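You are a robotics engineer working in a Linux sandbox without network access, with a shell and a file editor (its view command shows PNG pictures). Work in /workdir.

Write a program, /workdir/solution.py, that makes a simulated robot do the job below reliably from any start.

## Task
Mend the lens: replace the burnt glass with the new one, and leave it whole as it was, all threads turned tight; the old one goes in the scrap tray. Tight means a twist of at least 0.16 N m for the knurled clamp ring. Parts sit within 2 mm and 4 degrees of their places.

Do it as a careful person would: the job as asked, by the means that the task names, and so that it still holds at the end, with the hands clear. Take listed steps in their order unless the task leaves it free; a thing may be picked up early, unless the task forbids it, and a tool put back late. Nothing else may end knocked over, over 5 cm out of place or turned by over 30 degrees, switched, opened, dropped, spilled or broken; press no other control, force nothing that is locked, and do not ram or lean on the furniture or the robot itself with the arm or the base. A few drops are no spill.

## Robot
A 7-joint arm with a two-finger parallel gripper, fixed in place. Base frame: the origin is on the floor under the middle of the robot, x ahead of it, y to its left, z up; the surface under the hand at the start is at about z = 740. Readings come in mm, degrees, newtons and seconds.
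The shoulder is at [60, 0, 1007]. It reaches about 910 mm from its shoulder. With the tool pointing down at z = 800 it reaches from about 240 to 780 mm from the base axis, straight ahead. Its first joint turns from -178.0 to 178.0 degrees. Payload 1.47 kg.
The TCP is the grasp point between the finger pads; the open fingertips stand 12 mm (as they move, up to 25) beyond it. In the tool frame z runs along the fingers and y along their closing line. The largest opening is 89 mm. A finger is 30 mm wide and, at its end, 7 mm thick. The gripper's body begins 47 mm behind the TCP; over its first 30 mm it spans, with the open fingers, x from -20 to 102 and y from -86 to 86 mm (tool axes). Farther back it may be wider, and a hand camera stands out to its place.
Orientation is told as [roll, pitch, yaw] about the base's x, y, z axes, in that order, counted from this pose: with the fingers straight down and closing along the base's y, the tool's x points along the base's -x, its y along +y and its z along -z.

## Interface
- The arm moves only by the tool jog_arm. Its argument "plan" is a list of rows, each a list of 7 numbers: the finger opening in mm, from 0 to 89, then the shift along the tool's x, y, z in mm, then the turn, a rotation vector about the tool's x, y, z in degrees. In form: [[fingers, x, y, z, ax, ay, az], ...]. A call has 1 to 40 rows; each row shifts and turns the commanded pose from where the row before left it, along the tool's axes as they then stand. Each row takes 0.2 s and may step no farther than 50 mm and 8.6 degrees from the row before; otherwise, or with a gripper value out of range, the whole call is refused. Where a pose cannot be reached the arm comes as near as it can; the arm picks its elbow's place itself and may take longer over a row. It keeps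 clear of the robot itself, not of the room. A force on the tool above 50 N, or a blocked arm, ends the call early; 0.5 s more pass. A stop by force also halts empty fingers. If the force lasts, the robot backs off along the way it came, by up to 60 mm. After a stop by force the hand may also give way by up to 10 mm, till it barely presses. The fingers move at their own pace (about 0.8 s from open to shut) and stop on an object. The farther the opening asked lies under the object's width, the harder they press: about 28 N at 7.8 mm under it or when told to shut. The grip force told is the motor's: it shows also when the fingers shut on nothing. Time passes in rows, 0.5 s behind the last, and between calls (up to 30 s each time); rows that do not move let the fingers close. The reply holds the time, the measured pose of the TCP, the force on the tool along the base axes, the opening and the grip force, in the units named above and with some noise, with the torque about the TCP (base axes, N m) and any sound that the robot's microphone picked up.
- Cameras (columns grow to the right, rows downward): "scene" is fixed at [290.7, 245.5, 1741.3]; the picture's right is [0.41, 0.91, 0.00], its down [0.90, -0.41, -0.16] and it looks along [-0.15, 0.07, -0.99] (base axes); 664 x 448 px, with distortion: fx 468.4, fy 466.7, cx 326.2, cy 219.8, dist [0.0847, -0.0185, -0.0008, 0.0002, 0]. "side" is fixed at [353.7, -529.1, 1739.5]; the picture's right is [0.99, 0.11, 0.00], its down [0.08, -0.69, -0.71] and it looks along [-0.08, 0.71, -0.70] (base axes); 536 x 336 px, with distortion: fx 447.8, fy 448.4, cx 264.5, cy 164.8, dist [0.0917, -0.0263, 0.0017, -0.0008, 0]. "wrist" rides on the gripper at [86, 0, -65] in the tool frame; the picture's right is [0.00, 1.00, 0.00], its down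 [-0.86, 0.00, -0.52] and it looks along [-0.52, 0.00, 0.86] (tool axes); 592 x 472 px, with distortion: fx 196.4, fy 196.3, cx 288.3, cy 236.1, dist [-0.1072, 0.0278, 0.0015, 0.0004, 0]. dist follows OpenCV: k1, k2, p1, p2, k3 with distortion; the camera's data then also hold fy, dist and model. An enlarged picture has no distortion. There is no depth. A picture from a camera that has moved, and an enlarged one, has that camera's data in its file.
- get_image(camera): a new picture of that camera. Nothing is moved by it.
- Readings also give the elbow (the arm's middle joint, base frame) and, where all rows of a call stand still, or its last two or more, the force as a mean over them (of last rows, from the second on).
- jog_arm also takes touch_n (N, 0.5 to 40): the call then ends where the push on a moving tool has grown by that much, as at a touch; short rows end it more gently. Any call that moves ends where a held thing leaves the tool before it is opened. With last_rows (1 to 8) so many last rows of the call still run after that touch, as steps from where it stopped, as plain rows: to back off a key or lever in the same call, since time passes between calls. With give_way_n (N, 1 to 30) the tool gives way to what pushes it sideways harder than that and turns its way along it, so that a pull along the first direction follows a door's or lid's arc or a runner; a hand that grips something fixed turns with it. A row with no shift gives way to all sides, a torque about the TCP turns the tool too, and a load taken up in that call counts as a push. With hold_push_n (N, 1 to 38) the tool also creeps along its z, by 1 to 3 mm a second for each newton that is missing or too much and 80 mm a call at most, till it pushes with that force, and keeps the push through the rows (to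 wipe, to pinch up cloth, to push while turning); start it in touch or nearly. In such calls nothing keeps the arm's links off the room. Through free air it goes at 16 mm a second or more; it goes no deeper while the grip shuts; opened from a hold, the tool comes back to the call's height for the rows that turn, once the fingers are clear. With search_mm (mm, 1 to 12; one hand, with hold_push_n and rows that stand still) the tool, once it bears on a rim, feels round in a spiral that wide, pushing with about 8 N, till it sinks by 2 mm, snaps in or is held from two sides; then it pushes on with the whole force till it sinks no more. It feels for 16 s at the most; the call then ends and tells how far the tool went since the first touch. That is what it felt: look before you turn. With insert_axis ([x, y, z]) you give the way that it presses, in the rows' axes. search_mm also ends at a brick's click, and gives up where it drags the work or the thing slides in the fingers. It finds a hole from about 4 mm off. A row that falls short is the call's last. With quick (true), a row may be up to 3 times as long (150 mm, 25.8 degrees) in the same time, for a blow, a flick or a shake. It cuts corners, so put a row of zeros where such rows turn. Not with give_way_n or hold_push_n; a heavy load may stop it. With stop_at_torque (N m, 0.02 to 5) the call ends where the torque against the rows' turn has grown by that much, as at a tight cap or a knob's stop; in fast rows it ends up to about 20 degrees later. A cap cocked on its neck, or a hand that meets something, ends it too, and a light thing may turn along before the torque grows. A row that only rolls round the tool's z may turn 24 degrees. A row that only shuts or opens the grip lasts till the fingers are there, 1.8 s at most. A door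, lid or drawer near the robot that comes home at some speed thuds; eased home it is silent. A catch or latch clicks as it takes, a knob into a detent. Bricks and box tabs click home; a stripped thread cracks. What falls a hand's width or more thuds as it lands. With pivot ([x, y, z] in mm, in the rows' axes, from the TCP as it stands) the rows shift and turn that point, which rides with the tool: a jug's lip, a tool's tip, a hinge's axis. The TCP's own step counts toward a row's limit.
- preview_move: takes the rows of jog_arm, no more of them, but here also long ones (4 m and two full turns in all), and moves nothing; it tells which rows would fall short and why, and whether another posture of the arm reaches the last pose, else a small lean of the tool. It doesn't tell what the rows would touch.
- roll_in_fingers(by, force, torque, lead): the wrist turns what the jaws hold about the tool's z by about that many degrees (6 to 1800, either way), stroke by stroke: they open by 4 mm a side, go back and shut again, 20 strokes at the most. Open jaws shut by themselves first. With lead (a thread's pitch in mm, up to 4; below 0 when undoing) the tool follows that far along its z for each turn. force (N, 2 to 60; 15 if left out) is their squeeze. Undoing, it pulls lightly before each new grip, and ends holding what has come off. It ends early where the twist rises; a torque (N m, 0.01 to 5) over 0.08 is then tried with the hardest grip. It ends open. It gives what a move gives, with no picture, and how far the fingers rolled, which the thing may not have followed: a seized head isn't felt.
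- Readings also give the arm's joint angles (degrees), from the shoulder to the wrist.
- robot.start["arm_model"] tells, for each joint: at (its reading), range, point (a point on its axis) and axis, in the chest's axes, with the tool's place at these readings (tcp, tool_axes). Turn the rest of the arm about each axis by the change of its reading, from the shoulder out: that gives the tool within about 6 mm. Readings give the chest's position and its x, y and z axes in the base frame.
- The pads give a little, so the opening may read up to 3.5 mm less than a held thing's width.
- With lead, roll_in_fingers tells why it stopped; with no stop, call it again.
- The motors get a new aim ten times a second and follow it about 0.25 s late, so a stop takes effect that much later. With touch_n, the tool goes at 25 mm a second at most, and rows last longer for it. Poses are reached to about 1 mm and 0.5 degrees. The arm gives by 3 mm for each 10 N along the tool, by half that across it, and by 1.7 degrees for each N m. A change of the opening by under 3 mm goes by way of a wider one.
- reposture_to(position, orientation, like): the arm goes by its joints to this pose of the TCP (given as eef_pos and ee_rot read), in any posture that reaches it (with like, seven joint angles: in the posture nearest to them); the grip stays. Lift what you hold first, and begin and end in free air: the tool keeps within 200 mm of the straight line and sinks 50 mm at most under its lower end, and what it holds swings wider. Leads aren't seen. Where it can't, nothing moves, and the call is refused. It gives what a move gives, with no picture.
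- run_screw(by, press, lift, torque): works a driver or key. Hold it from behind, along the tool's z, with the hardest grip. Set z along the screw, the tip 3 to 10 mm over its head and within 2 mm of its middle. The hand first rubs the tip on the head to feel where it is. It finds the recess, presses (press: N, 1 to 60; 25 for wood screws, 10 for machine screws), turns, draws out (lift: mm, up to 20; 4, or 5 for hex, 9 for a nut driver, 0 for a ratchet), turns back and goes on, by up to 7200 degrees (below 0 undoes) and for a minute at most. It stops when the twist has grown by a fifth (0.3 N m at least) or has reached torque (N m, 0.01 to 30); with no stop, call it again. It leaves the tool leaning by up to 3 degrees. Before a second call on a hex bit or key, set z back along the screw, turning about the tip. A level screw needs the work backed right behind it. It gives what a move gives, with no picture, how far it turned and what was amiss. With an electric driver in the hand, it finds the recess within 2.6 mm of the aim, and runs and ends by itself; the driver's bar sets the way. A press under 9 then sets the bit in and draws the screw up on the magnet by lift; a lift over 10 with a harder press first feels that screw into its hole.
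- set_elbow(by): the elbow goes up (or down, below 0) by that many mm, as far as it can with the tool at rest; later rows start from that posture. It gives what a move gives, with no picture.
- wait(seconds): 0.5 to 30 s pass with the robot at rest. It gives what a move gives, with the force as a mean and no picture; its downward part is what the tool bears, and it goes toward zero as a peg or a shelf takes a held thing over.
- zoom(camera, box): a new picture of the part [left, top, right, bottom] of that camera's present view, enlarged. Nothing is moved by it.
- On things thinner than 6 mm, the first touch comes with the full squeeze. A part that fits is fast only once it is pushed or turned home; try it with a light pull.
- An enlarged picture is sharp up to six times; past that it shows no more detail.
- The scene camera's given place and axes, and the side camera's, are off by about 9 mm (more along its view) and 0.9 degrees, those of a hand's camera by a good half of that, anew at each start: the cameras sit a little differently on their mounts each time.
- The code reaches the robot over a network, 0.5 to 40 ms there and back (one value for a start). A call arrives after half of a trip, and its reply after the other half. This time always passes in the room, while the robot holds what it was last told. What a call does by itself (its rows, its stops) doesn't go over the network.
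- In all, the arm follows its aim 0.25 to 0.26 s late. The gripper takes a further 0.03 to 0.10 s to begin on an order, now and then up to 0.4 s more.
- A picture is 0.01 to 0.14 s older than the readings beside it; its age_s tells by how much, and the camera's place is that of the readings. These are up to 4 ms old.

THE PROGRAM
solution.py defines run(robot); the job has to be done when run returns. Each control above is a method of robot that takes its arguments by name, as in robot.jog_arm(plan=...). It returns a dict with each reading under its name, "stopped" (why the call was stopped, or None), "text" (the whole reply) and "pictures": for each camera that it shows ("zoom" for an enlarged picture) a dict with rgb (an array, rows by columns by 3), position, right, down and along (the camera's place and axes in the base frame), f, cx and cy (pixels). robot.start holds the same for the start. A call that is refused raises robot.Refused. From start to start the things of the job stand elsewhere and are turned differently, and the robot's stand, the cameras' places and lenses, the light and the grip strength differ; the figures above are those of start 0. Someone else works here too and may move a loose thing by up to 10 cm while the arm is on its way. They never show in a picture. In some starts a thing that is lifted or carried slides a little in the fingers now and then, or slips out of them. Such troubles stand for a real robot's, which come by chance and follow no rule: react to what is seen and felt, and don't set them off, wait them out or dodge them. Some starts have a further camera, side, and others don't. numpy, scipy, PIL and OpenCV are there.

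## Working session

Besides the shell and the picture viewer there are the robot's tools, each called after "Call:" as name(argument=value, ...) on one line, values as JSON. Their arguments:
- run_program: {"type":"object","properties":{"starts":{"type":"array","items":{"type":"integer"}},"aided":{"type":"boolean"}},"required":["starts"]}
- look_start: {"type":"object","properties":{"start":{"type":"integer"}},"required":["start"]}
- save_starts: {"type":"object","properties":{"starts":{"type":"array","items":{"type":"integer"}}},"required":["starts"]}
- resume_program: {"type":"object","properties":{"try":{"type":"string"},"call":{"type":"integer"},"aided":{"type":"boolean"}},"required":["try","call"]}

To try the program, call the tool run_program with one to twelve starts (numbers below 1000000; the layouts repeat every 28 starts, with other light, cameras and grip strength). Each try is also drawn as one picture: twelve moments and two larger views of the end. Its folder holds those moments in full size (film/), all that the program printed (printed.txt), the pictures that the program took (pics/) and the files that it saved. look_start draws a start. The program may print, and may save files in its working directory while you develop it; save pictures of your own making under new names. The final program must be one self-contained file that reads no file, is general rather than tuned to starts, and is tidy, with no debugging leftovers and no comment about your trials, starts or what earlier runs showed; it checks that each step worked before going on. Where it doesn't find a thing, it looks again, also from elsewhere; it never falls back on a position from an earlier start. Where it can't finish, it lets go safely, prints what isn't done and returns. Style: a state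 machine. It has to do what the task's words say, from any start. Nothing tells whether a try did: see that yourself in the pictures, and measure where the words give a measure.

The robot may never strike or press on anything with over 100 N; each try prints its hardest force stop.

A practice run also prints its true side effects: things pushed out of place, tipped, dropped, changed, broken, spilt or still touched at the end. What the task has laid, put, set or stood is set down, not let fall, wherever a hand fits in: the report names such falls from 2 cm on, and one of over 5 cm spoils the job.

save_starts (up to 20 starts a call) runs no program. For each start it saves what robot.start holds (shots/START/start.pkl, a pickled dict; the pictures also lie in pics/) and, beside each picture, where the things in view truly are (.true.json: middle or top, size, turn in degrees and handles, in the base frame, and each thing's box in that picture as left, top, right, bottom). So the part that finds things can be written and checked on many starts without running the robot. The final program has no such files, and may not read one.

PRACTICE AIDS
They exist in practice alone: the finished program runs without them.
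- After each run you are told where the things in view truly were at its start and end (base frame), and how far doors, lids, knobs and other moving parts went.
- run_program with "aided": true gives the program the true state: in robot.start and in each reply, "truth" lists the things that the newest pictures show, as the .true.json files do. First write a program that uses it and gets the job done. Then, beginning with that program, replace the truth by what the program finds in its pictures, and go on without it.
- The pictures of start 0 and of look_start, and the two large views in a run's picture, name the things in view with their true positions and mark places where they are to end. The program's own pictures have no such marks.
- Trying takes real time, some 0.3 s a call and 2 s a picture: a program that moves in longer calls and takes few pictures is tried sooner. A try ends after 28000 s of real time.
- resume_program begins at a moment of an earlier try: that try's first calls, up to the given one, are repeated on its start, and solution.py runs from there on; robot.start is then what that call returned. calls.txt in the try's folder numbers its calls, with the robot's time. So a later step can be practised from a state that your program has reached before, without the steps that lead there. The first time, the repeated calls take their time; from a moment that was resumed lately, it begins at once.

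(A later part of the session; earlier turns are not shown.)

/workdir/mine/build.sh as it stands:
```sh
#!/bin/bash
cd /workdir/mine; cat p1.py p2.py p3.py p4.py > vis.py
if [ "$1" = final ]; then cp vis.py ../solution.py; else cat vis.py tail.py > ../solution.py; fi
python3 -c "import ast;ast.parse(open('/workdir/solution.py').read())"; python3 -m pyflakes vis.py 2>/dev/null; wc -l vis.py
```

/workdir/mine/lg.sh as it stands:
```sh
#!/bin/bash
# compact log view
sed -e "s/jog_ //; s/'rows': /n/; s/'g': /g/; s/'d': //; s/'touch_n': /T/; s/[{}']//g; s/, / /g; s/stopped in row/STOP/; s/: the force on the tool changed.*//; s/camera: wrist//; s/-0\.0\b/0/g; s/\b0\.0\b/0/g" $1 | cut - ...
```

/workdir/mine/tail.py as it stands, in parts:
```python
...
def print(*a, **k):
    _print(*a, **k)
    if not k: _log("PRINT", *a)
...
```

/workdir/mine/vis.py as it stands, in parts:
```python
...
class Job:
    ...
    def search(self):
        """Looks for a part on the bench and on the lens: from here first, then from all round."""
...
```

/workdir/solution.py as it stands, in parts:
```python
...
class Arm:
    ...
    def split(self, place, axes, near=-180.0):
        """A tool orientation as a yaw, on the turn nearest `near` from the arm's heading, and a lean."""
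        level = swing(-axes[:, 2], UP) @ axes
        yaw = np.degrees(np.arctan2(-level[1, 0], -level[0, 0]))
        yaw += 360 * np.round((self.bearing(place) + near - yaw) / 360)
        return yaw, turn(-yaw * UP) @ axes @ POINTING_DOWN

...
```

Call:
run_program(starts=[728,729,730,731,732,733,734,735,736,737,738,739])

```text
start 728: the program ran to its end; ended at 468 s after 246 calls; force stops 0; side effects: none; picture: runs/042_start728/film.png
truly, at the start (base frame, mm): new glass middle [302.0, 377.0, 753.0], turned -122.0 degrees; green thrust ring middle [258.0, 442.0, 824.0], turned -45.0 degrees; knurled clamp ring middle [258.0, 442.0, 819.0], turned -45.0 degrees; burnt glass middle [258.0, 442.0, 814.0], turned -45.0 degrees; lens scrap top [379.0, 178.0, 744.0], turned -26.0 degrees; scrap tray middle [379.0, 178.0, 752.0], turned -26.0 degrees
truly, at the end (base frame, mm): new glass middle [258.0, 442.0, 814.0], turned -122.0 degrees; green thrust ring middle [258.0, 442.0, 824.0], turned -45.0 degrees; knurled clamp ring middle [258.0, 442.0, 819.0], turned -123.0 degrees; burnt glass middle [378.0, 178.0, 751.0], turned -145.0 degrees; lens scrap top [379.0, 178.0, 744.0], turned -26.0 degrees; scrap tray middle [379.0, 178.0, 752.0], turned -26.0 degrees
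The clamp ring is set aside.
The thrust ring is set aside.
The burnt glass is laid in the scrap tray.
The new glass is fitted to the lens.
The thrust ring is fitted to the lens.
The clamp ring is tight at 0.25 N m.
The clamp ring is fitted to the lens.
The lens is mended.

start 729: the program ran to its end; ended at 470 s after 251 calls; force stops 0; side effects: none; picture: runs/042_start729/film.png
truly, at the start (base frame, mm): new glass middle [98.0, 655.0, 752.0], turned 87.0 degrees; green thrust ring middle [223.0, 477.0, 824.0], turned -45.0 degrees; knurled clamp ring middle [223.0, 477.0, 819.0], turned -45.0 degrees; burnt glass middle [223.0, 477.0, 814.0], turned -45.0 degrees; lens scrap top [273.0, 272.0, 744.0], turned -48.0 degrees; lens leaflet middle [353.0, 607.0, 873.0], turned -45.0 degrees; rubber pad middle [88.0, 583.0, 744.0], turned -45.0 degrees; scrap tray middle [273.0, 272.0, 752.0], turned -48.0 degrees
truly, at the end (base frame, mm): new glass middle [223.0, 478.0, 814.0], turned 86.0 degrees; green thrust ring middle [223.0, 477.0, 824.0], turned -45.0 degrees; knurled clamp ring middle [223.0, 477.0, 819.0], turned 149.0 degrees; burnt glass middle [273.0, 274.0, 751.0], turned -45.0 degrees; lens scrap top [273.0, 272.0, 744.0], turned -48.0 degrees; scrap tray middle [273.0, 272.0, 752.0], turned -48.0 degrees; lens leaflet middle [353.0, 607.0, 873.0], turned -45.0 degrees; rubber pad middle [88.0, 583.0, 744.0], turned -45.0 degrees
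The clamp ring is set aside.
The thrust ring is set aside.
The burnt glass is laid in the scrap tray.
The new glass is fitted to the lens.
The thrust ring is fitted to the lens.
The clamp ring is tight at 0.25 N m.
The clamp ring is fitted to the lens.
The lens is mended.

start 730: the program ran to its end; ended at 544 s after 295 calls; force stops 0; side effects: none; picture: runs/042_start730/film.png
truly, at the start (base frame, mm): new glass middle [259.0, 463.0, 747.0], turned 38.0 degrees; green thrust ring middle [293.0, 548.0, 824.0], turned -45.0 degrees; knurled clamp ring middle [293.0, 548.0, 819.0], turned -45.0 degrees; burnt glass middle [293.0, 548.0, 814.0], turned -45.0 degrees; lens scrap top [375.0, 388.0, 744.0], turned -20.0 degrees; scrap tray middle [375.0, 388.0, 752.0], turned -20.0 degrees
truly, at the end (base frame, mm): new glass middle [294.0, 548.0, 814.0], turned 38.0 degrees; green thrust ring middle [294.0, 547.0, 824.0], turned -14.0 degrees; knurled clamp ring middle [293.0, 548.0, 819.0], turned 134.0 degrees; burnt glass middle [375.0, 386.0, 751.0], turned -69.0 degrees; lens scrap top [375.0, 386.0, 744.0], turned -18.0 degrees; scrap tray middle [375.0, 386.0, 752.0], turned -18.0 degrees; lens leaflet middle [445.0, 651.0, 873.0], turned -46.0 degrees; rubber pad middle [159.0, 654.0, 744.0], turned -45.0 degrees
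The clamp ring is set aside.
The thrust ring is set aside.
The burnt glass slipped out of the fingers.
The burnt glass is laid in the scrap tray.
The new glass is fitted to the lens.
The thrust ring is fitted to the lens.
The clamp ring is tight at 0.24 N m.
The clamp ring is fitted to the lens.
The lens is mended.

start 731: the program ran to its end; ended at 479 s after 256 calls; force stops 0; side effects: none; picture: runs/042_start731/film.png
truly, at the start (base frame, mm): new glass middle [249.0, 527.0, 747.0], turned -143.0 degrees; green thrust ring middle [329.0, 583.0, 824.0], turned -45.0 degrees; knurled clamp ring middle [329.0, 583.0, 819.0], turned -45.0 degrees; burnt glass middle [329.0, 583.0, 814.0], turned -45.0 degrees; lens scrap top [447.0, 411.0, 744.0], turned -74.0 degrees
truly, at the end (base frame, mm): new glass middle [329.0, 584.0, 814.0], turned -143.0 degrees; green thrust ring middle [329.0, 584.0, 824.0], turned -44.0 degrees; knurled clamp ring middle [329.0, 583.0, 819.0], turned 152.0 degrees; burnt glass middle [446.0, 412.0, 751.0], turned -41.0 degrees; lens scrap top [447.0, 411.0, 744.0], turned -74.0 degrees; scrap tray middle [447.0, 411.0, 752.0], turned -74.0 degrees; lens leaflet middle [411.0, 762.0, 873.0], turned -43.0 degrees; rubber pad middle [194.0, 689.0, 744.0], turned -45.0 degrees
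The clamp ring is set aside.
The thrust ring is set aside.
The burnt glass is laid in the scrap tray.
The new glass is fitted to the lens.
The thrust ring is fitted to the lens.
The clamp ring is tight at 0.25 N m.
The clamp ring is fitted to the lens.
The lens is mended.

start 732: the program ran to its end; ended at 467 s after 244 calls; force stops 0; side effects: none; picture: runs/042_start732/film.png
truly, at the start (base frame, mm): new glass middle [75.0, 453.0, 747.0], turned -168.0 degrees; green thrust ring middle [258.0, 442.0, 824.0], turned -45.0 degrees; knurled clamp ring middle [258.0, 442.0, 819.0], turned -45.0 degrees; burnt glass middle [258.0, 442.0, 814.0], turned -45.0 degrees; lens scrap top [394.0, 177.0, 744.0], turned -20.0 degrees; scrap tray middle [394.0, 177.0, 752.0], turned -20.0 degrees; lens leaflet middle [387.0, 552.0, 873.0], turned -45.0 degrees
truly, at the end (base frame, mm): new glass middle [258.0, 442.0, 814.0], turned -168.0 degrees; green thrust ring middle [258.0, 442.0, 824.0], turned -45.0 degrees; knurled clamp ring middle [258.0, 442.0, 819.0], turned -105.0 degrees; burnt glass middle [393.0, 178.0, 751.0], turned -149.0 degrees; lens scrap top [394.0, 177.0, 744.0], turned -20.0 degrees; scrap tray middle [394.0, 177.0, 752.0], turned -20.0 degrees; lens leaflet middle [387.0, 552.0, 873.0], turned -45.0 degrees
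The clamp ring is set aside.
The thrust ring is set aside.
The burnt glass is laid in the scrap tray.
The new glass is fitted to the lens.
The thrust ring is fitted to the lens.
The clamp ring is tight at 0.24 N m.
The clamp ring is fitted to the lens.
The lens is mended.

start 733: the program ran to its end; ended at 472 s after 247 calls; force stops 1, the hardest at 50 N; side effects: none; picture: runs/042_start733/film.png
truly, at the start (base frame, mm): new glass middle [438.0, 401.0, 754.0], turned 142.0 degrees; green thrust ring middle [364.0, 407.0, 824.0], turned -45.0 degrees; knurled clamp ring middle [364.0, 407.0, 819.0], turned -45.0 degrees; burnt glass middle [364.0, 407.0, 814.0], turned -45.0 degrees; lens scrap top [506.0, 201.0, 744.0], turned -59.0 degrees; rubber pad middle [230.0, 513.0, 744.0], turned -45.0 degrees; lens leaflet middle [508.0, 533.0, 873.0], turned -45.0 degrees; scrap tray middle [506.0, 201.0, 752.0], turned -59.0 degrees
truly, at the end (base frame, mm): new glass middle [364.0, 406.0, 814.0], turned 143.0 degrees; green thrust ring middle [364.0, 407.0, 824.0], turned -45.0 degrees; knurled clamp ring middle [364.0, 407.0, 819.0], turned 140.0 degrees; burnt glass middle [507.0, 203.0, 751.0], turned 180.0 degrees; lens scrap top [506.0, 201.0, 744.0], turned -59.0 degrees; scrap tray middle [506.0, 201.0, 752.0], turned -59.0 degrees; lens leaflet middle [508.0, 533.0, 873.0], turned -45.0 degrees; rubber pad middle [230.0, 513.0, 744.0], turned -45.0 degrees
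The clamp ring is set aside.
The thrust ring is set aside.
The burnt glass is laid in the scrap tray.
The new glass is fitted to the lens.
The thrust ring is fitted to the lens.
The clamp ring is tight at 0.24 N m.
The clamp ring is fitted to the lens.
The lens is mended.

start 734: the program ran to its end; ended at 538 s after 283 calls; force stops 0; side effects: none; picture: runs/042_start734/film.png
truly, at the start (base frame, mm): new glass middle [509.0, 410.0, 747.0], turned 71.0 degrees; green thrust ring middle [435.0, 548.0, 824.0], turned -45.0 degrees; knurled clamp ring middle [435.0, 548.0, 819.0], turned -45.0 degrees; burnt glass middle [435.0, 548.0, 814.0], turned -45.0 degrees; lens scrap top [671.0, 399.0, 744.0], turned -60.0 degrees
truly, at the end (base frame, mm): new glass middle [435.0, 548.0, 814.0], turned 71.0 degrees; green thrust ring middle [435.0, 548.0, 824.0], turned -43.0 degrees; knurled clamp ring middle [435.0, 548.0, 819.0], turned -8.0 degrees; burnt glass middle [659.0, 393.0, 751.0], turned 165.0 degrees; lens scrap top [671.0, 399.0, 744.0], turned -60.0 degrees; scrap tray middle [671.0, 399.0, 752.0], turned -60.0 degrees; lens leaflet middle [531.0, 703.0, 873.0], turned -42.0 degrees
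The clamp ring is set aside.
The thrust ring is set aside.
The burnt glass is laid in the scrap tray.
The new glass is set aside.
The new glass is fitted to the lens.
The thrust ring is set aside.
The thrust ring is fitted to the lens.
The clamp ring is tight at 0.25 N m.
The clamp ring is fitted to the lens.
The lens is mended.

start 735: the program ran to its end; ended at 521 s after 281 calls; force stops 0; side effects: none; picture: runs/042_start735/film.png
truly, at the start (base frame, mm): new glass middle [166.0, 688.0, 753.0], turned -46.0 degrees; green thrust ring middle [364.0, 619.0, 824.0], turned -45.0 degrees; knurled clamp ring middle [364.0, 619.0, 819.0], turned -45.0 degrees; burnt glass middle [364.0, 619.0, 814.0], turned -45.0 degrees; lens scrap top [593.0, 417.0, 744.0], turned -56.0 degrees
truly, at the end (base frame, mm): new glass middle [365.0, 619.0, 814.0], turned -46.0 degrees; green thrust ring middle [365.0, 619.0, 824.0], turned -46.0 degrees; knurled clamp ring middle [364.0, 619.0, 819.0], turned -28.0 degrees; burnt glass middle [593.0, 416.0, 751.0], turned -180.0 degrees; lens scrap top [593.0, 417.0, 744.0], turned -56.0 degrees; scrap tray middle [593.0, 417.0, 752.0], turned -56.0 degrees; lens leaflet middle [469.0, 751.0, 873.0], turned -46.0 degrees
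The clamp ring is set aside.
The thrust ring is set aside.
The burnt glass is laid in the scrap tray.
The new glass is fitted to the lens.
The thrust ring is set aside.
The new glass is fitted to the lens.
The thrust ring is fitted to the lens.
The clamp ring is tight at 0.27 N m.
The clamp ring is fitted to the lens.
The lens is mended.

start 736: the program ran to its end; ended at 475 s after 232 calls; force stops 0; side effects: none; picture: runs/042_start736/film.png
truly, at the start (base frame, mm): new glass middle [102.0, 514.0, 747.0], turned -47.0 degrees; green thrust ring middle [364.0, 407.0, 824.0], turned -45.0 degrees; knurled clamp ring middle [364.0, 407.0, 819.0], turned -45.0 degrees; burnt glass middle [364.0, 407.0, 814.0], turned -45.0 degrees; lens scrap top [495.0, 185.0, 744.0], turned -52.0 degrees; rubber pad middle [230.0, 513.0, 744.0], turned -45.0 degrees; red lead middle [-205.0, 658.0, 743.0]; red plug middle [-260.0, 558.0, 747.0], turned 135.0 degrees
truly, at the end (base frame, mm): new glass middle [365.0, 407.0, 814.0], turned -46.0 degrees; green thrust ring middle [364.0, 407.0, 824.0], turned -45.0 degrees; knurled clamp ring middle [364.0, 407.0, 819.0], turned -89.0 degrees; burnt glass middle [496.0, 185.0, 751.0], turned -165.0 degrees; lens scrap top [495.0, 185.0, 744.0], turned -52.0 degrees; scrap tray middle [495.0, 185.0, 752.0], turned -52.0 degrees; lens leaflet middle [515.0, 504.0, 873.0], turned -43.0 degrees; rubber pad middle [230.0, 513.0, 744.0], turned -45.0 degrees
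The clamp ring is set aside.
The thrust ring is set aside.
The burnt glass is laid in the scrap tray.
The new glass is fitted to the lens.
The thrust ring is fitted to the lens.
The clamp ring is tight at 0.24 N m.
The clamp ring is fitted to the lens.
The lens is mended.

start 737: the program ran to its end; ended at 955 s after 494 calls; force stops 0; side effects: none; picture: runs/042_start737/film.png
truly, at the start (base frame, mm): new glass middle [153.0, 550.0, 752.0], turned -37.0 degrees; green thrust ring middle [293.0, 477.0, 824.0], turned -45.0 degrees; knurled clamp ring middle [293.0, 477.0, 819.0], turned -45.0 degrees; burnt glass middle [293.0, 477.0, 814.0], turned -45.0 degrees; lens scrap top [523.0, 289.0, 744.0], turned -29.0 degrees; scrap tray middle [523.0, 289.0, 752.0], turned -29.0 degrees; lens leaflet middle [397.0, 636.0, 873.0], turned -42.0 degrees; rubber pad middle [183.0, 603.0, 744.0], turned -71.0 degrees
truly, at the end (base frame, mm): new glass middle [294.0, 477.0, 814.0], turned -8.0 degrees; green thrust ring middle [294.0, 477.0, 824.0], turned -41.0 degrees; knurled clamp ring middle [293.0, 477.0, 819.0], turned -122.0 degrees; burnt glass middle [523.0, 288.0, 751.0], turned -97.0 degrees; lens scrap top [523.0, 289.0, 744.0], turned -29.0 degrees; scrap tray middle [523.0, 289.0, 752.0], turned -29.0 degrees; lens leaflet middle [397.0, 636.0, 873.0], turned -42.0 degrees
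The clamp ring is set aside.
The thrust ring is set aside.
The burnt glass slipped out of the fingers.
The burnt glass slipped out of the fingers.
The burnt glass is set aside.
The burnt glass is laid in the scrap tray.
The new glass slipped out of the fingers.
The new glass slipped out of the fingers.
The new glass is fitted to the lens.
The thrust ring is fitted to the lens.
The clamp ring is tight at 0.25 N m.
The clamp ring is fitted to the lens.
The lens is mended.

start 738: the program ran to its end; ended at 473 s after 243 calls; force stops 0; side effects: none; picture: runs/042_start738/film.png
truly, at the start (base frame, mm): new glass middle [200.0, 471.0, 747.0], turned 78.0 degrees; green thrust ring middle [293.0, 548.0, 824.0], turned -45.0 degrees; knurled clamp ring middle [293.0, 548.0, 819.0], turned -45.0 degrees; burnt glass middle [293.0, 548.0, 814.0], turned -45.0 degrees; lens scrap top [425.0, 329.0, 744.0], turned -58.0 degrees
truly, at the end (base frame, mm): new glass middle [293.0, 548.0, 814.0], turned 77.0 degrees; green thrust ring middle [293.0, 548.0, 824.0], turned -40.0 degrees; knurled clamp ring middle [293.0, 548.0, 819.0], turned -85.0 degrees; burnt glass middle [423.0, 330.0, 751.0], turned -179.0 degrees; lens scrap top [425.0, 329.0, 744.0], turned -58.0 degrees; scrap tray middle [425.0, 329.0, 752.0], turned -58.0 degrees; lens leaflet middle [416.0, 681.0, 873.0], turned -49.0 degrees
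The clamp ring is set aside.
The thrust ring is set aside.
The burnt glass is laid in the scrap tray.
The new glass is fitted to the lens.
The thrust ring is fitted to the lens.
The clamp ring is tight at 0.25 N m.
The clamp ring is fitted to the lens.
The lens is mended.

start 739: the program ran to its end; ended at 474 s after 247 calls; force stops 0; side effects: none; picture: runs/042_start739/film.png
truly, at the start (base frame, mm): new glass middle [152.0, 444.0, 747.0], turned 64.0 degrees; green thrust ring middle [258.0, 513.0, 824.0], turned -45.0 degrees; knurled clamp ring middle [258.0, 513.0, 819.0], turned -45.0 degrees; burnt glass middle [258.0, 513.0, 814.0], turned -45.0 degrees; lens scrap top [404.0, 368.0, 744.0], turned -38.0 degrees
truly, at the end (base frame, mm): new glass middle [258.0, 513.0, 814.0], turned 65.0 degrees; green thrust ring middle [258.0, 512.0, 824.0], turned -45.0 degrees; knurled clamp ring middle [258.0, 513.0, 819.0], turned -147.0 degrees; burnt glass middle [405.0, 368.0, 751.0], turned -165.0 degrees; lens scrap top [404.0, 368.0, 744.0], turned -38.0 degrees; scrap tray middle [404.0, 368.0, 752.0], turned -38.0 degrees; lens leaflet middle [372.0, 660.0, 873.0], turned -43.0 degrees; rubber pad middle [124.0, 619.0, 744.0], turned -45.0 degrees
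The clamp ring is set aside.
The thrust ring is set aside.
The burnt glass is laid in the scrap tray.
The new glass is fitted to the lens.
The thrust ring is fitted to the lens.
The clamp ring is set aside.
The thrust ring is fitted to the lens.
The clamp ring is tight at 0.24 N m.
The clamp ring is fitted to the lens.
The lens is mended.
```

View /workdir/runs/042_start733/film.png

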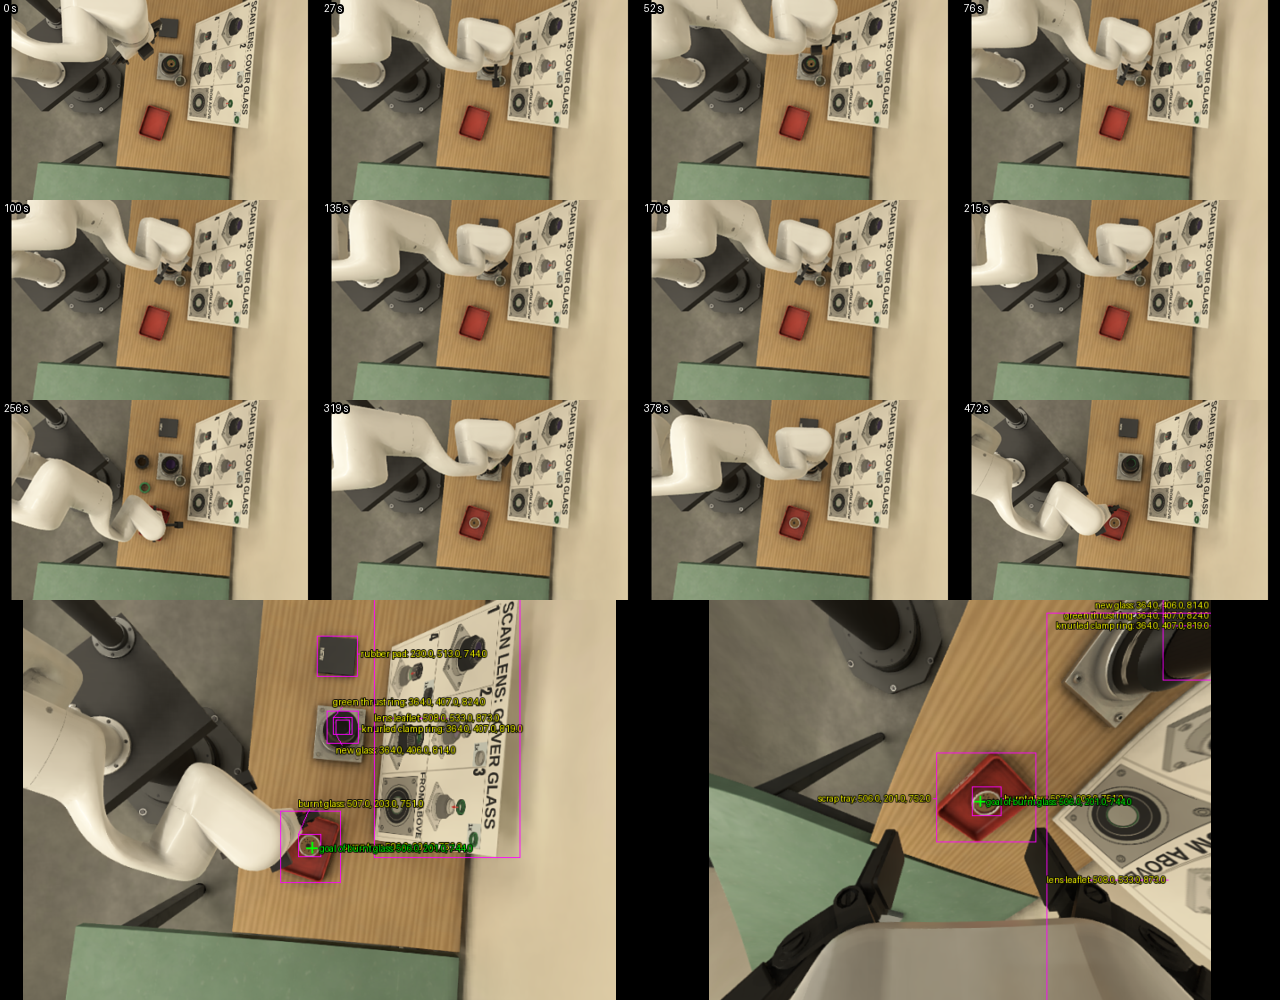

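```bash
cd /workdir; ls runs/042_start733 runs/042_start733/film runs/042_start733/pics | head -80; grep -v "jog_arm$\|zoom$\|wait$\|get_image$" runs/042_start733/calls.txt | head; awk '{printf "%s:%s%s ", $1, $2, substr($4,1,1)}' runs/042_start733/calls.txt
```

```text
runs/042_start733:
calls.txt
film
film.png
pics
printed.txt
solution.py

runs/042_start733/film:
00_0s.png
01_27s.png
02_52s.png
03_76s.png
04_100s.png
05_135s.png
06_170s.png
07_215s.png
08_256s.png
09_319s.png
10_378s.png
11_472s.png

runs/042_start733/pics:
000_scene.json
000_scene.png
000_side.json
000_side.png
000_wrist.json
000_wrist.png
002_wrist.json
002_wrist.png
003_zoom.json
003_zoom.png
006_zoom.json
006_zoom.png
008_zoom.json
008_zoom.png
011_zoom.json
011_zoom.png
013_zoom.json
013_zoom.png
015_zoom.json
015_zoom.png
018_zoom.json
018_zoom.png
029_wrist.json
029_wrist.png
030_zoom.json
030_zoom.png
031_zoom.json
031_zoom.png
032_zoom.json
032_zoom.png
034_zoom.json
034_zoom.png
037_wrist.json
037_wrist.png
038_zoom.json
038_zoom.png
039_zoom.json
039_zoom.png
040_zoom.json
040_zoom.png
041_zoom.json
041_zoom.png
045_wrist.json
045_wrist.png
046_zoom.json
046_zoom.png
050_zoom.json
050_zoom.png
113_wrist.json
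113_wrist.png
116_zoom.json
116_zoom.png
122_zoom.json
122_zoom.png
126_zoom.json
126_zoom.png
137_wrist.json
1:4.9j 2:4.9g 3:5.9z 4:8.3j 5:8.3z 6:9.9j 7:9.9z 8:13.2j 9:13.3z 10:16.4j 11:16.4z 12:18.1j 13:18.1z 14:21.3j 15:21.3z 16:23.2j 17:24.2j 18:27.0j 19:27.7j 20:29.6j 21:30.5j 22:31.8j 23:39.3j 24:39.3g 25:42.7z 26:44.2z 27:45.7z 28:47.4z 29:52.0j 30:52.0g 31:54.8z 32:55.5z 33:56.8z 34:57.5z 35:64.1j 36:64.1g 37:66.7z 38:68.2j 39:70.3j 40:70.3z 41:72.4j 42:74.3j 43:75.0j 44:75.7j 45:76.4j 46:78.1j 47:79.7j 48:80.4j 49:81.9j 50:89.4j 51:91.1j 52:91.8j 53:92.9j 54:99.9j 55:100.6j 56:101.4j 57:102.1j 58:103.8j 59:105.3j 60:113.0j 61:114.8j 62:115.5j 63:116.8j 64:123.8j 65:124.5j 66:126.2j 67:127.7j 68:135.4j 69:137.1j 70:137.8j 71:139.1j 72:146.1j 73:146.8j 74:147.5j 75:148.2j 76:149.9j 77:151.4j 78:159.2j 79:160.9j 80:161.6j 81:162.9j 82:169.9j 83:170.6j 84:172.1j 85:173.6j 86:181.3j 87:183.7j 88:184.6j 89:185.6j 90:187.2j 91:187.2g 92:193.8j 93:193.8z 94:194.7j 95:197.4j 96:199.5j 97:200.6j 98:202.7j 99:202.7z 100:203.9j 101:206.9j 102:206.9z 103:208.9j 104:210.2j 105:210.9j 106:211.6j 107:212.3j 108:213.2j 109:214.9j 110:217.2j 111:218.6j 112:218.6g 113:224.9j 114:224.9z 115:225.8j 116:228.9j 117:231.2j 118:232.3j 119:234.1j 120:234.1z 121:237.5j 122:237.5z 123:239.5j 124:240.8j 125:242.5j 126:244.8j 127:249.6j 128:249.6g 129:252.6j 130:252.6z 131:253.7j 132:256.4j 133:258.7j 134:259.8j 135:261.5j 136:261.5z 137:267.5j 138:267.5z 139:269.4j 140:270.7j 141:272.4j 142:274.8j 143:277.9j 144:277.9z 145:279.6j 146:280.5j 147:281.2j 148:281.9j 149:282.6j 150:285.8j 151:286.5j 152:287.2j 153:288.0j 154:289.1j 155:290.8j 156:290.8z 157:294.2j 158:294.2z 159:296.2j 160:297.6j 161:299.3j 162:301.6j 163:305.6j 164:305.6z 165:307.2j 166:308.1j 167:310.9j 168:311.6j 169:312.3j 170:313.0j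 171:313.7j 172:314.4j 173:315.6j 174:317.3j 175:317.3z 176:318.5j 177:321.6j 178:321.7z 179:323.7j 180:325.7j 181:327.4j 182:329.7j 183:333.8j 184:333.8z 185:335.3j 186:336.4j 187:342.4j 188:343.1j 189:351.6j 190:352.8j 191:358.5j 192:360.2j 193:360.9j 194:369.4j 195:370.5j 196:376.3j 197:378.0j 198:378.7j 199:387.2j 200:388.5j 201:394.0j 202:394.8j 203:396.5j 204:397.2j 205:405.7j 206:406.8j 207:412.5j 208:414.4j 209:415.1j 210:423.7j 211:424.8j 212:430.5j 213:431.2j 214:431.9j 215:433.6j 216:434.4j 217:437.6j 218:438.8w 219:439.8w 220:440.9w 221:441.9w 222:443.0w 223:444.2j 224:445.3w 225:446.3w 226:447.3w 227:448.3w 228:449.3w 229:450.4j 230:451.4w 231:452.4w 232:453.4w 233:454.4w 234:455.4w 235:456.5j 236:457.5w 237:458.5w 238:459.5w 239:460.5w 240:461.5w 241:462.8j 242:465.0j 243:465.0z 244:466.2j 245:470.8j 246:470.8g 247:472.4z 
```

```bash
cd /workdir/mine; ./build.sh; tail -2 ../solution.py
```

```text
1558 vis.py
        _log(_tb.format_exc()); _print(_tb.format_exc())
    _pk.dump(_WIDE, open("wide.pkl", "wb")); _pk.dump(_REC, open("fits.pkl", "wb"))
```

Call:
run_program(starts=[733], aided=true)

```text
start 733: the program ran to its end; ended at 464 s after 246 calls; force stops 0; side effects: none; picture: runs/043_start733/film.png
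truly, at the start (base frame, mm): new glass middle [438.0, 401.0, 754.0], turned 142.0 degrees; green thrust ring middle [364.0, 407.0, 824.0], turned -45.0 degrees; knurled clamp ring middle [364.0, 407.0, 819.0], turned -45.0 degrees; burnt glass middle [364.0, 407.0, 814.0], turned -45.0 degrees; lens scrap top [506.0, 201.0, 744.0], turned -59.0 degrees; rubber pad middle [230.0, 513.0, 744.0], turned -45.0 degrees; lens leaflet middle [508.0, 533.0, 873.0], turned -45.0 degrees; scrap tray middle [506.0, 201.0, 752.0], turned -59.0 degrees
truly, at the end (base frame, mm): new glass middle [364.0, 407.0, 814.0], turned 141.0 degrees; green thrust ring middle [364.0, 407.0, 824.0], turned -45.0 degrees; knurled clamp ring middle [364.0, 407.0, 819.0], turned 136.0 degrees; burnt glass middle [507.0, 201.0, 751.0], turned 180.0 degrees; lens scrap top [506.0, 201.0, 744.0], turned -59.0 degrees; scrap tray middle [506.0, 201.0, 752.0], turned -59.0 degrees; lens leaflet middle [508.0, 533.0, 873.0], turned -45.0 degrees; rubber pad middle [230.0, 513.0, 744.0], turned -45.0 degrees
The clamp ring is set aside.
The thrust ring is set aside.
The burnt glass is laid in the scrap tray.
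The new glass is fitted to the lens.
The thrust ring is fitted to the lens.
The clamp ring is tight at 0.25 N m.
The clamp ring is fitted to the lens.
The lens is mended.
```

```bash
cd /workdir; cp mine/final_v3.py solution.py; python3 - <<'E'
def load(p):
    out=[];t0=0
    for l in open(p):
        a=l.split()
        if len(a)<4 or not a[0].isdigit(): continue
        t=float(a[1]); out.append((int(a[0]),a[3][0],round(t-t0,1))); t0=t
    return out
for r in ("042","043"):
    c=load(f"runs/{r}_start733/calls.txt")
    print(r, " ".join(f"{n}{k}{d}" for n,k,d in c if not(k=='j' and d<0.95) and k!='w'))
    print()
E
mine/lg.sh runs/043_start733/log.txt 150 | sed -n 1,62p | grep -v FIT
```

```text
042 1j4.9 2g0.0 3z1.0 4j2.4 5z0.0 6j1.6 7z0.0 8j3.3 9z0.1 10j3.1 11z0.0 12j1.7 13z0.0 14j3.2 15z0.0 16j1.9 17j1.0 18j2.8 20j1.9 22j1.3 23j7.5 24g0.0 25z3.4 26z1.5 27z1.5 28z1.7 29j4.6 30g0.0 31z2.8 32z0.7 33z1.3 34z0.7 35j6.6 36g0.0 37z2.6 38j1.5 39j2.1 40z0.0 41j2.1 42j1.9 46j1.7 47j1.6 49j1.5 50j7.5 51j1.7 53j1.1 54j7.0 58j1.7 59j1.5 60j7.7 61j1.8 63j1.3 64j7.0 66j1.7 67j1.5 68j7.7 69j1.7 71j1.3 72j7.0 76j1.7 77j1.5 78j7.8 79j1.7 81j1.3 82j7.0 84j1.5 85j1.5 86j7.7 87j2.4 89j1.0 90j1.6 91g0.0 92j6.6 93z0.0 95j2.7 96j2.1 97j1.1 98j2.1 99z0.0 100j1.2 101j3.0 102z0.0 103j2.0 104j1.3 109j1.7 110j2.3 111j1.4 112g0.0 113j6.3 114z0.0 116j3.1 117j2.3 118j1.1 119j1.8 120z0.0 121j3.4 122z0.0 123j2.0 124j1.3 125j1.7 126j2.3 127j4.8 128g0.0 129j3.0 130z0.0 131j1.1 132j2.7 133j2.3 134j1.1 135j1.7 136z0.0 137j6.0 138z0.0 139j1.9 140j1.3 141j1.7 142j2.4 143j3.1 144z0.0 145j1.7 150j3.2 154j1.1 155j1.7 156z0.0 157j3.4 158z0.0 159j2.0 160j1.4 161j1.7 162j2.3 163j4.0 164z0.0 165j1.6 167j2.8 173j1.2 174j1.7 175z0.0 176j1.2 177j3.1 178z0.1 179j2.0 180j2.0 181j1.7 182j2.3 183j4.1 184z0.0 185j1.5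 186j1.1 187j6.0 189j8.5 190j1.2 191j5.7 192j1.7 194j8.5 195j1.1 196j5.8 197j1.7 199j8.5 200j1.3 201j5.5 203j1.7 205j8.5 206j1.1 207j5.7 208j1.9 210j8.6 211j1.1 212j5.7 215j1.7 217j3.2 223j1.2 229j1.1 235j1.1 241j1.3 242j2.2 243z0.0 244j1.2 245j4.6 246g0.0 247z1.6

043 1j3.8 2g0.0 3z0.7 4j2.4 5z0.0 6j1.5 7z0.0 8j3.2 9z0.0 10j3.1 11z0.0 12j1.6 13z0.0 14j3.1 15z0.0 16j1.6 18j2.6 20j1.9 22j1.3 23j7.7 24g0.0 25z3.0 26z1.3 27z1.4 28z1.0 29j4.3 30g0.0 31z2.4 32z0.7 33z1.3 34z0.6 35j6.5 36g0.0 37z2.5 38j1.4 39j1.9 40z0.0 41j2.1 42j1.9 43j1.7 44j1.5 46j1.5 47j7.5 48j1.9 50j1.1 51j7.1 54j1.7 55j1.6 56j7.7 57j1.7 59j1.3 60j6.9 64j1.7 65j1.5 66j7.5 67j1.9 69j1.3 70j7.0 75j1.7 76j1.5 77j7.7 78j1.8 80j1.1 81j6.9 82j1.7 83j1.5 84j7.5 85j2.3 86j1.6 87g0.0 88j5.8 89z0.0 91j3.1 92j2.1 93j1.6 94j2.1 95z0.0 96j1.2 97j3.1 98z0.0 99j2.0 100j1.3 102j1.7 103j2.3 104j1.4 105g0.0 106j6.4 107z0.0 109j3.1 110j2.3 111j1.1 112j1.7 113z0.0 114j3.5 115z0.0 116j2.0 117j1.3 118j1.7 119j2.3 120j4.6 121g0.0 122j2.9 123z0.0 124j1.0 125j2.9 126j2.0 127j1.1 128j1.7 129z0.0 130j5.8 131z0.0 132j2.1 133j1.3 137j1.8 138j2.3 139j3.2 140z0.0 141j1.5 145j2.9 148j1.1 149j1.7 150z0.0 151j3.4 152z0.0 153j2.0 154j1.4 157j1.7 158j2.3 159j4.0 160z0.0 161j1.5 162j1.1 163j2.7 164j1.1 165j1.7 166z0.0 167j1.4 168j3.0 169z0.0 170j2.0 171j1.9 172j1.7 173j2.3 174j4.0 175z0.0 176j1.6 182j5.9 184j8.5 185j1.1 186j5.9 190j1.7 192j8.6 193j1.1 194j5.7 195j1.7 197j8.5 198j1.1 199j5.8 203j1.7 205j8.5 206j1.1 207j5.8 208j1.7 210j8.5 211j1.1 212j5.9 214j1.7 216j3.2 222j1.1 228j1.1 240j1.3 241j2.1 242z0.0 243j1.3 244j4.6 245g0.0 246z1.9

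STATE find_lens clamp ring ASIDE cpu 1
  1 n4 g89.0 [2.3 7.9 22.8 0 0 -24.0] t3.8 p[293.1 321.5 1034.9] r[-0.2 0.2 24.2] F[0.7 0.1 0.1] Mz-0.02 w88.8 g0.0 j7 -149.8 
  2 get_image 
  3 zoom  box: [270 201 369 280]
STATE calibrate clamp ring ASIDE cpu 4
  4 n9 g89.0 [-92.4 53.4 99.6 -0.2 -0.2 0.1] t6.9 p[355.9 408.9 935.5] r[-0.1 0 24.1] F[0.3 -0.4 0.7] Mz-0.03 w88.8 g0.0 j7 -149.9 
  5 zoom  box: [221 165 353 270]
  6 n4 g89.0 [0.9 -0.8 55.5 -0.1 0 0] t8.4 p[355.7 407.5 879.2] r[0.6 -0.1 24.0] F[-1.2 0.8 0.2] Mz0.0 w88.8 g0.1 j7 -150.4 
  7 zoom  box: [200 182 375 321]
  8 n12 g89.0 [0.2 0.2 -0.8 0.7 -0.3 79.9] t11.6 p[355.2 407.4 881.3] r[0.2 -0.3 -56.1] F[-0.7 0.5 -0.1] Mz0.0 w88.8 g0.1 j7 -70.4 
  9 zoom  box: [202 181 374 318]
  10 n12 g89.0 [0.3 0.2 1.3 0.4 0.2 79.8] t14.7 p[355.4 407.6 880.0] r[0 -0.3 -136.2] F[-0.3 -1.2 -0.2] Mz-0.01 w88.8 g0.1 j7 7.4 
  11 zoom  box: [201 181 375 320]
  12 n4 g89.0 [0 0 -50.0 0 0.3 -0.3] t16.3 p[355.2 407.3 930.2] r[-0.1 0.1 -135.7] F[0.2 -0.2 -0.6] Mz0.0 w88.8 g0.1 j7 8.0 
  13 zoom  box: [221 167 355 274]
  14 n12 g89.0 [0.3 -0.3 50.2 -0.2 0 80.2] t19.4 p[355.9 407.6 879.3] r[0.1 -0.2 144.2] F[-0.3 0 -0.5] Mz-0.02 w88.8 g0.0 j7 85.0 
  15 zoom  box: [201 182 375 321]
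  16 n2 g46.0 [0 0 0 0 0 0] t21.0 p[355.7 407.8 879.5] r[0.1 -0.2 144.3] F[-0.18 -0.08 0.04] Mz0.03 w46.2 g0.1 j7 84.9 
  17 n2 g46.0 [8.4 -4.8 12.3 0 0 0] t21.9 p[364.7 406.9 867.0] r[0.1 -0.2 144.2] F[0.5 0 0.5] Mz-0.01 w46.2 g0.0 j7 83.3 
  18 T3.0 n28 g46.0 [0.1 0 27.8 0 0 0] t24.5 p[365.4 406.8 858.7] r[0.1 -0.2 144.2] F[-1.2 0.3 0.1] Mz0.01 w46.2 g0.0 j7 82.9 STOP 11
  19 n1 g46.0 [0 0 -4.0 0 0 0] t25.2 p[364.9 406.3 863.2] r[0.1 -0.2 144.2] F[0.6 0.4 0.1] Mz0.01 w46.2 g0.1 j7 83.2 
  20 T3.0 n25 g46.0 [0.1 0 24.0 0 0 0] t27.1 p[365.3 406.8 859.0] r[0.1 -0.2 144.2] F[0 0.5 0.7] Mz0.01 w46.2 g0.0 j7 83.0 STOP 7
  21 n1 g46.0 [-0.1 0 -25.0 0 0 0] t27.8 p[365.2 406.7 883.6] r[0.1 -0.2 144.3] F[-0.2 -0.5 0.4] Mz0.01 w46.2 g0.1 j7 84.0 
  22 n2 g89.0 [0 0 0 0 0 0] t29.1 p[365.3 406.6 883.9] r[0.1 -0.2 144.3] F[-0.38 0.17 0.31] Mz0.0 w88.8 g0.0 j7 84.0 
    LENS [364.24 406.67 739.9 ] mount [-8.87  2.98 -4.91  0.1   0.34  0.2 ]
STATE survey clamp ring ASIDE cpu 6
  23 n34 g89.0 [-37.1 -19.2 -140.9 -0.3 0.4 -240.0] t36.8 p[302.9 326.9 1023.2] r[0 -0.3 24.2] F[0.02 0.13 -0.23] Mz0.01 w88.8 g0.0 j7 -145.8 
  24 get_image 
  25 zoom  box: [101 247 200 326]
  26 zoom  box: [113 260 212 338]
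  27 zoom  box: [64 208 163 287]
  28 zoom  box: [81 226 180 305]
  29 n13 g89.0 [-22.9 100.4 93.4 0.2 0.3 60.0] t47.8 p[333.0 430.2 930.3] r[-0.3 0.1 -36.1] F[-0.4 0.8 0.1] Mz0.03 w88.8 g0.2 j7 -88.9 
  30 get_image 
  31 zoom  box: [182 13 319 122]
  32 zoom  box: [267 215 365 293]
  33 zoom  box: [222 22 356 129]
```

```bash
cd /workdir; python3 - <<'E'
import re,glob,collections
H=collections.defaultdict(collections.Counter)
for f in sorted(glob.glob("runs/03[1289]_*/log.txt")+glob.glob("runs/04[013]_*/log.txt")):
    t0=None;st=None
    for l in open(f):
        if l.startswith("STATE"): st=l.split()[1]
        m=re.match(r"  (\d+) (\w+) (\{.*?\}) t([\d.]+) ",l)
        if not m:
            if re.match(r"  \d+ (zoom|get_image)",l): t0=None
            continue
        t=float(m[4]); o=eval(m[3])
        if t0 is not None and st in("unscrew","screw_on") and o.get("rows")==4 and o["g"]==0 and not any(o["d"]):
            H["close"][round(t-t0,1)]+=1
        if t0 is not None and st in("unscrew","screw_on") and o.get("rows")==2 and o["g"]==74 and not any(o["d"]):
            H["open"][round(t-t0,1)]+=1
        if t0 is not None and st in("unscrew",) and o.get("rows")==5:
            H["tw10"][round(t-t0,1)]+=1
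        t0=t
for k,v in H.items(): print(k,sorted(v.items()))
E
grep -l "above 50\|over 50\|force.*5[0-9] N" runs/0[34]*/log.txt | head; grep -h -o "stopped in row[^|]*" runs/0[34]*/log.txt | sed 's/[0-9.]\+/N/g' | sort | uniq -c
```

```text
tw10 [(1.5, 153), (1.6, 46), (2.3, 4)]
open [(1.1, 178), (1.2, 74), (1.3, 66), (1.4, 9), (1.5, 24), (1.6, 24), (1.7, 8), (1.8, 1), (1.9, 7), (2.0, 7), (2.1, 3), (2.4, 1), (2.7, 1)]
close [(1.5, 26), (1.6, 3), (1.7, 215), (1.8, 108), (1.9, 5), (2.0, 2), (2.1, 4)]
     17 stopped in row N: it sank and bears again, or is held from two sides; the commanded pose is now the measured one
    608 stopped in row N: the force on the tool changed by as much as was asked; the commanded pose now lies on the row's line, as far along as the tool got
      6 stopped in row N: the held thing left the tool; the commanded pose is now the measured one
     43 stopped in row N: the torque grew by the amount asked; the commanded pose is now the measured one
```

```bash
cd /workdir; python3 - <<'E'
import re,glob,numpy as np
rows=[]
for f in sorted(glob.glob("runs/03[1289]_*/log.txt")+glob.glob("runs/04[013]_*/log.txt")):
    st=None
    for l in open(f):
        if l.startswith("STATE"): st=l.split()[1]
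        m=re.match(r"  (\d+) (\w+) (\{.*?\}) t([\d.]+) .* F(\[.*?\]) ",l)
        if m:
            F=np.array(eval(m[5])); rows.append((np.linalg.norm(F),f[5:17],st,m[1],m[3][:90],F))
rows.sort(key=lambda r:-r[0])
for r in rows[:14]: print(round(r[0],1),*r[1:])
E
```

```text
19.8 040_start213 insert 151 {'rows': 1, 'g': 0.0, 'd': [1.1, 0.0, -0.2, 0.2, -0.2, -0.2]} [-10.3 -15.9   5.8]
19.3 040_start213 insert 152 {'rows': 1, 'g': 0.0, 'd': [0.8, -0.0, -0.2, 0.2, 0.2, 0.1]} [ -9.8 -15.6   5.8]
15.7 040_start213 insert 149 {'rows': 1, 'g': 0.0, 'd': [1.0, -0.1, -0.1, -0.1, 0.2, 0.1]} [ -8.  -12.    6.1]
15.1 040_start213 insert 150 {'rows': 1, 'g': 0.0, 'd': [0.9, -0.0, -0.1, -0.0, 0.2, -0.1]} [ -7.4 -12.1   5.1]
14.2 039_start212 screw_on 291 {'rows': 1, 'g': 0.0, 'd': [0.0, 0.0, 1.0, 0.0, 0.0, 0.0]} [ 0.9 -8.5 11.4]
13.7 032_start200 insert 138 {'rows': 1, 'g': 0.0, 'd': [0.9, 0.0, -0.4, 0.2, 0.1, 0.0]} [ 0.7 -9.9  9.4]
13.5 040_start213 insert 148 {'rows': 1, 'g': 0.0, 'd': [0.9, 0.1, -0.3, 0.4, 0.4, -0.1]} [ -7.1 -10.5   4.7]
13.0 040_start212 insert 205 {'rows': 3, 'g': 0.0, 'd': [-0.0, 0.0, -1.0, 0.0, 0.0, 0.0]} [-5.62 -9.03  7.54]
12.8 032_start196 insert 144 {'rows': 1, 'g': 0.0, 'd': [-0.6, 0.4, -0.4, -0.0, 0.8, -0.0]} [ 1.5 -6.7 10.8]
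12.7 032_start200 insert 137 {'rows': 1, 'g': 0.0, 'd': [1.0, 0.0, -0.4, 0.2, 0.0, 0.0]} [-0.6 -7.6 10.2]
12.6 032_start200 insert 139 {'rows': 1, 'g': 0.0, 'd': [0.5, 0.3, -0.2, 0.1, 0.2, -0.0]} [-0.7 -9.1  8.7]
12.0 032_start200 insert 136 {'rows': 1, 'g': 0.0, 'd': [0.9, 0.0, -0.4, 0.2, 0.2, -0.2]} [ 0.  -6.7  9.9]
11.5 032_start200 insert 135 {'rows': 1, 'g': 0.0, 'd': [1.1, -0.2, -0.4, 0.2, 0.0, 0.4]} [ 0.5 -4.7 10.5]
11.5 041_start214 insert 219 {'rows': 3, 'g': 0.0, 'd': [0.0, -0.0, -2.2, -0.0, -0.0, -0.0]} [ 2.06 -9.43  6.2 ]
```

```bash
cd /workdir; for d in runs/042_*; do head -3 $d/calls.txt | tr '\n' ' '; echo; done; python3 - <<'E'
import json,glob,numpy as np
for r in ("042","043"):
    print(r)
    out=[]
    for f in sorted(glob.glob(f"runs/{r}_start733/pics/*.json")):
        if "scene" in f or "side" in f or "true" in f: continue
        j=json.load(open(f)); out.append(f"{f.split('/')[-1][:5]}{np.round(j['position']).astype(int).tolist()}")
    print(" ".join(out).replace(", ",","))
E
```

```text
1 6.8 s jog_arm 2 6.8 s get_image 3 7.6 s zoom 
1 5.1 s jog_arm 2 5.1 s get_image 3 6.0 s zoom 
1 5.8 s jog_arm 2 5.9 s get_image 3 6.9 s zoom 
1 4.7 s jog_arm 2 4.7 s get_image 3 5.7 s zoom 
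1 5.9 s jog_arm 2 5.9 s get_image 3 6.8 s zoom 
1 4.9 s jog_arm 2 4.9 s get_image 3 5.9 s zoom 
1 8.9 s jog_arm 2 8.9 s get_image 3 9.9 s zoom 
1 6.7 s jog_arm 2 6.7 s get_image 3 7.5 s zoom 
1 6.6 s jog_arm 2 6.6 s get_image 3 7.5 s zoom 
1 6.0 s jog_arm 2 6.0 s get_image 3 6.9 s zoom 
1 5.4 s jog_arm 2 5.4 s get_image 3 6.2 s zoom 
1 5.6 s jog_arm 2 5.6 s get_image 3 6.5 s zoom 
042
000_w[211,315,1123] 002_w[215,288,1100] 003_z[215,288,1100] 006_z[277,376,1000] 008_z[278,372,945] 011_z[309,480,946] 013_z[419,469,946] 015_z[418,468,995] 018_z[427,359,945] 029_w[225,292,1092] 030_z[226,292,1092] 031_z[226,292,1092] 032_z[226,292,1092] 034_z[226,292,1092] 037_w[263,483,995] 038_z[263,483,995] 039_z[263,483,995] 040_z[263,483,995] 041_z[263,483,995] 045_w[467,332,996] 046_z[467,332,996] 050_z[399,329,952] 113_w[279,403,940] 116_z[190,323,883] 122_z[191,325,898] 126_z[279,402,951] 137_w[278,403,929] 139_z[279,263,880] 146_z[277,263,876] 148_z[280,403,940] 155_w[563,266,878] 157_z[562,269,878] 164_z[563,267,880] 166_z[375,368,887] 173_z[270,380,908] 186_z[263,380,924] 188_z[281,244,874] 195_z[282,384,934] 206_z[283,385,950] 210_z[191,304,889] 216_z[279,407,949] 281_z[341,490,953] 284_w[359,199,974] 285_z[359,199,974]
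043
000_w[211,315,1123] 002_w[215,288,1101] 003_z[215,288,1101] 006_z[278,375,1001] 008_z[277,373,944] 010_z[307,480,946] 013_z[418,469,945] 015_z[417,468,996] 017_z[427,358,945] 029_w[224,292,1088] 030_z[224,292,1088] 031_z[224,292,1088] 032_z[224,292,1088] 034_z[224,292,1088] 037_w[264,482,996] 038_z[264,482,996] 039_z[264,482,996] 040_z[264,482,996] 041_z[264,482,996] 045_w[466,334,995] 046_z[467,334,996] 050_z[400,328,951] 107_w[278,403,940] 110_z[188,324,882] 117_z[191,323,890] 120_z[278,403,953] 128_w[279,403,928] 130_z[278,264,880] 137_z[279,264,877] 139_z[279,402,940] 146_w[565,265,879] 148_z[564,269,879] 155_z[563,266,880] 158_z[374,366,886] 167_z[270,380,908] 178_z[263,382,925] 180_z[281,246,875] 189_z[281,384,933] 196_z[280,384,950] 199_z[192,304,889] 206_z[279,407,950] 279_z[333,488,952] 282_w[361,196,973] 283_z[361,196,973]
```

```bash
cd /workdir; sed -n 84,92p runs/042_start733/calls.txt; python3 - <<'E'
import re,glob,numpy as np,collections
stops=collections.Counter(); free=[]; stuck=[]
for f in sorted(glob.glob("runs/0[234]*/log.txt")):
    st=None;z0=None;F0=None
    for l in open(f):
        if l.startswith("STATE"): st=" ".join(l.split()[1:3])
        m=re.match(r"  (\d+) (\w+) (\{.*?\}) t([\d.]+) p(\[.*?\]) .* F(\[.*?\]) ",l)
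        if not m: continue
        o=eval(m[3]); z=eval(m[5])[2]; F=eval(m[6])
        if o.get("touch_n")==7.0:
            s=re.search(r"stopped in row (\d+)",l)
            if s: stops[int(s[1])]+=1; stuck.append((round(z-z0,1),f[5:17],st,m[1]))
            else: free.append((round(z-z0,1),f[5:17],st,m[1],F0[2],F[2]))
        z0=z;F0=F
print(sorted(stops.items())); stuck.sort(); free.sort()
print(len(stuck),stuck[:2],stuck[-6:]); print(len(free)); [print(x) for x in free[:14]]
print(np.percentile([x[0] for x in free],[1,5,50,95]))
E
```

```text
84 172.1 s jog_arm
85 173.6 s jog_arm
86 181.3 s jog_arm
87 183.7 s jog_arm
88 184.6 s jog_arm
89 185.6 s jog_arm
90 187.2 s jog_arm
91 187.2 s get_image
92 193.8 s jog_arm
[(4, 17), (5, 79), (6, 145), (7, 143), (8, 47), (9, 13)]
444 [(-0.1, '031_start171', 'unscrew clamp', '37'), (-0.1, '032_start198', 'grasp clamp', '32')] [(0.1, '039_start212', 'unscrew clamp', '37'), (0.1, '040_start209', 'unscrew clamp', '57'), (0.1, '040_start209', 'unscrew clamp', '66'), (0.1, '040_start211', 'insert clamp', '189'), (0.1, '040_start213', 'insert clamp', '201'), (11.1, '032_start197', 'grasp new', '138')]
627
(1.9, '039_start211', 'insert thrust', '168', 9.37, -0.6)
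(2.7, '039_start210', 'insert thrust', '201', 5.33, -1.6)
(3.0, '038_start208', 'insert thrust', '169', 5.36, -0.1)
(3.4, '041_start214', 'insert new', '134', 4.65, -1.6)
(3.4, '041_start217', 'insert thrust', '177', 6.07, 0.0)
(3.8, '039_start212', 'insert thrust', '197', 3.81, -0.8)
(4.1, '039_start210', 'insert new', '143', 3.26, -1.4)
(4.7, '041_start214', 'insert thrust', '167', 1.53, 1.2)
(5.0, '039_start212', 'insert new', '143', 4.5, 0.3)
(5.1, '041_start215', 'insert new', '148', 1.16, -0.7)
(5.1, '041_start216', 'insert new', '132', 1.37, -2.1)
(5.4, '040_start212', 'insert clamp', '206', 7.54, 0.1)
(5.5, '031_start153', 'unscrew clamp', '74', 3.7, -0.3)
(5.7, '028_start143', 'unscrew clamp', '77', -0.2, -0.4)
[4.256 6.7   7.9   9.   ]
```

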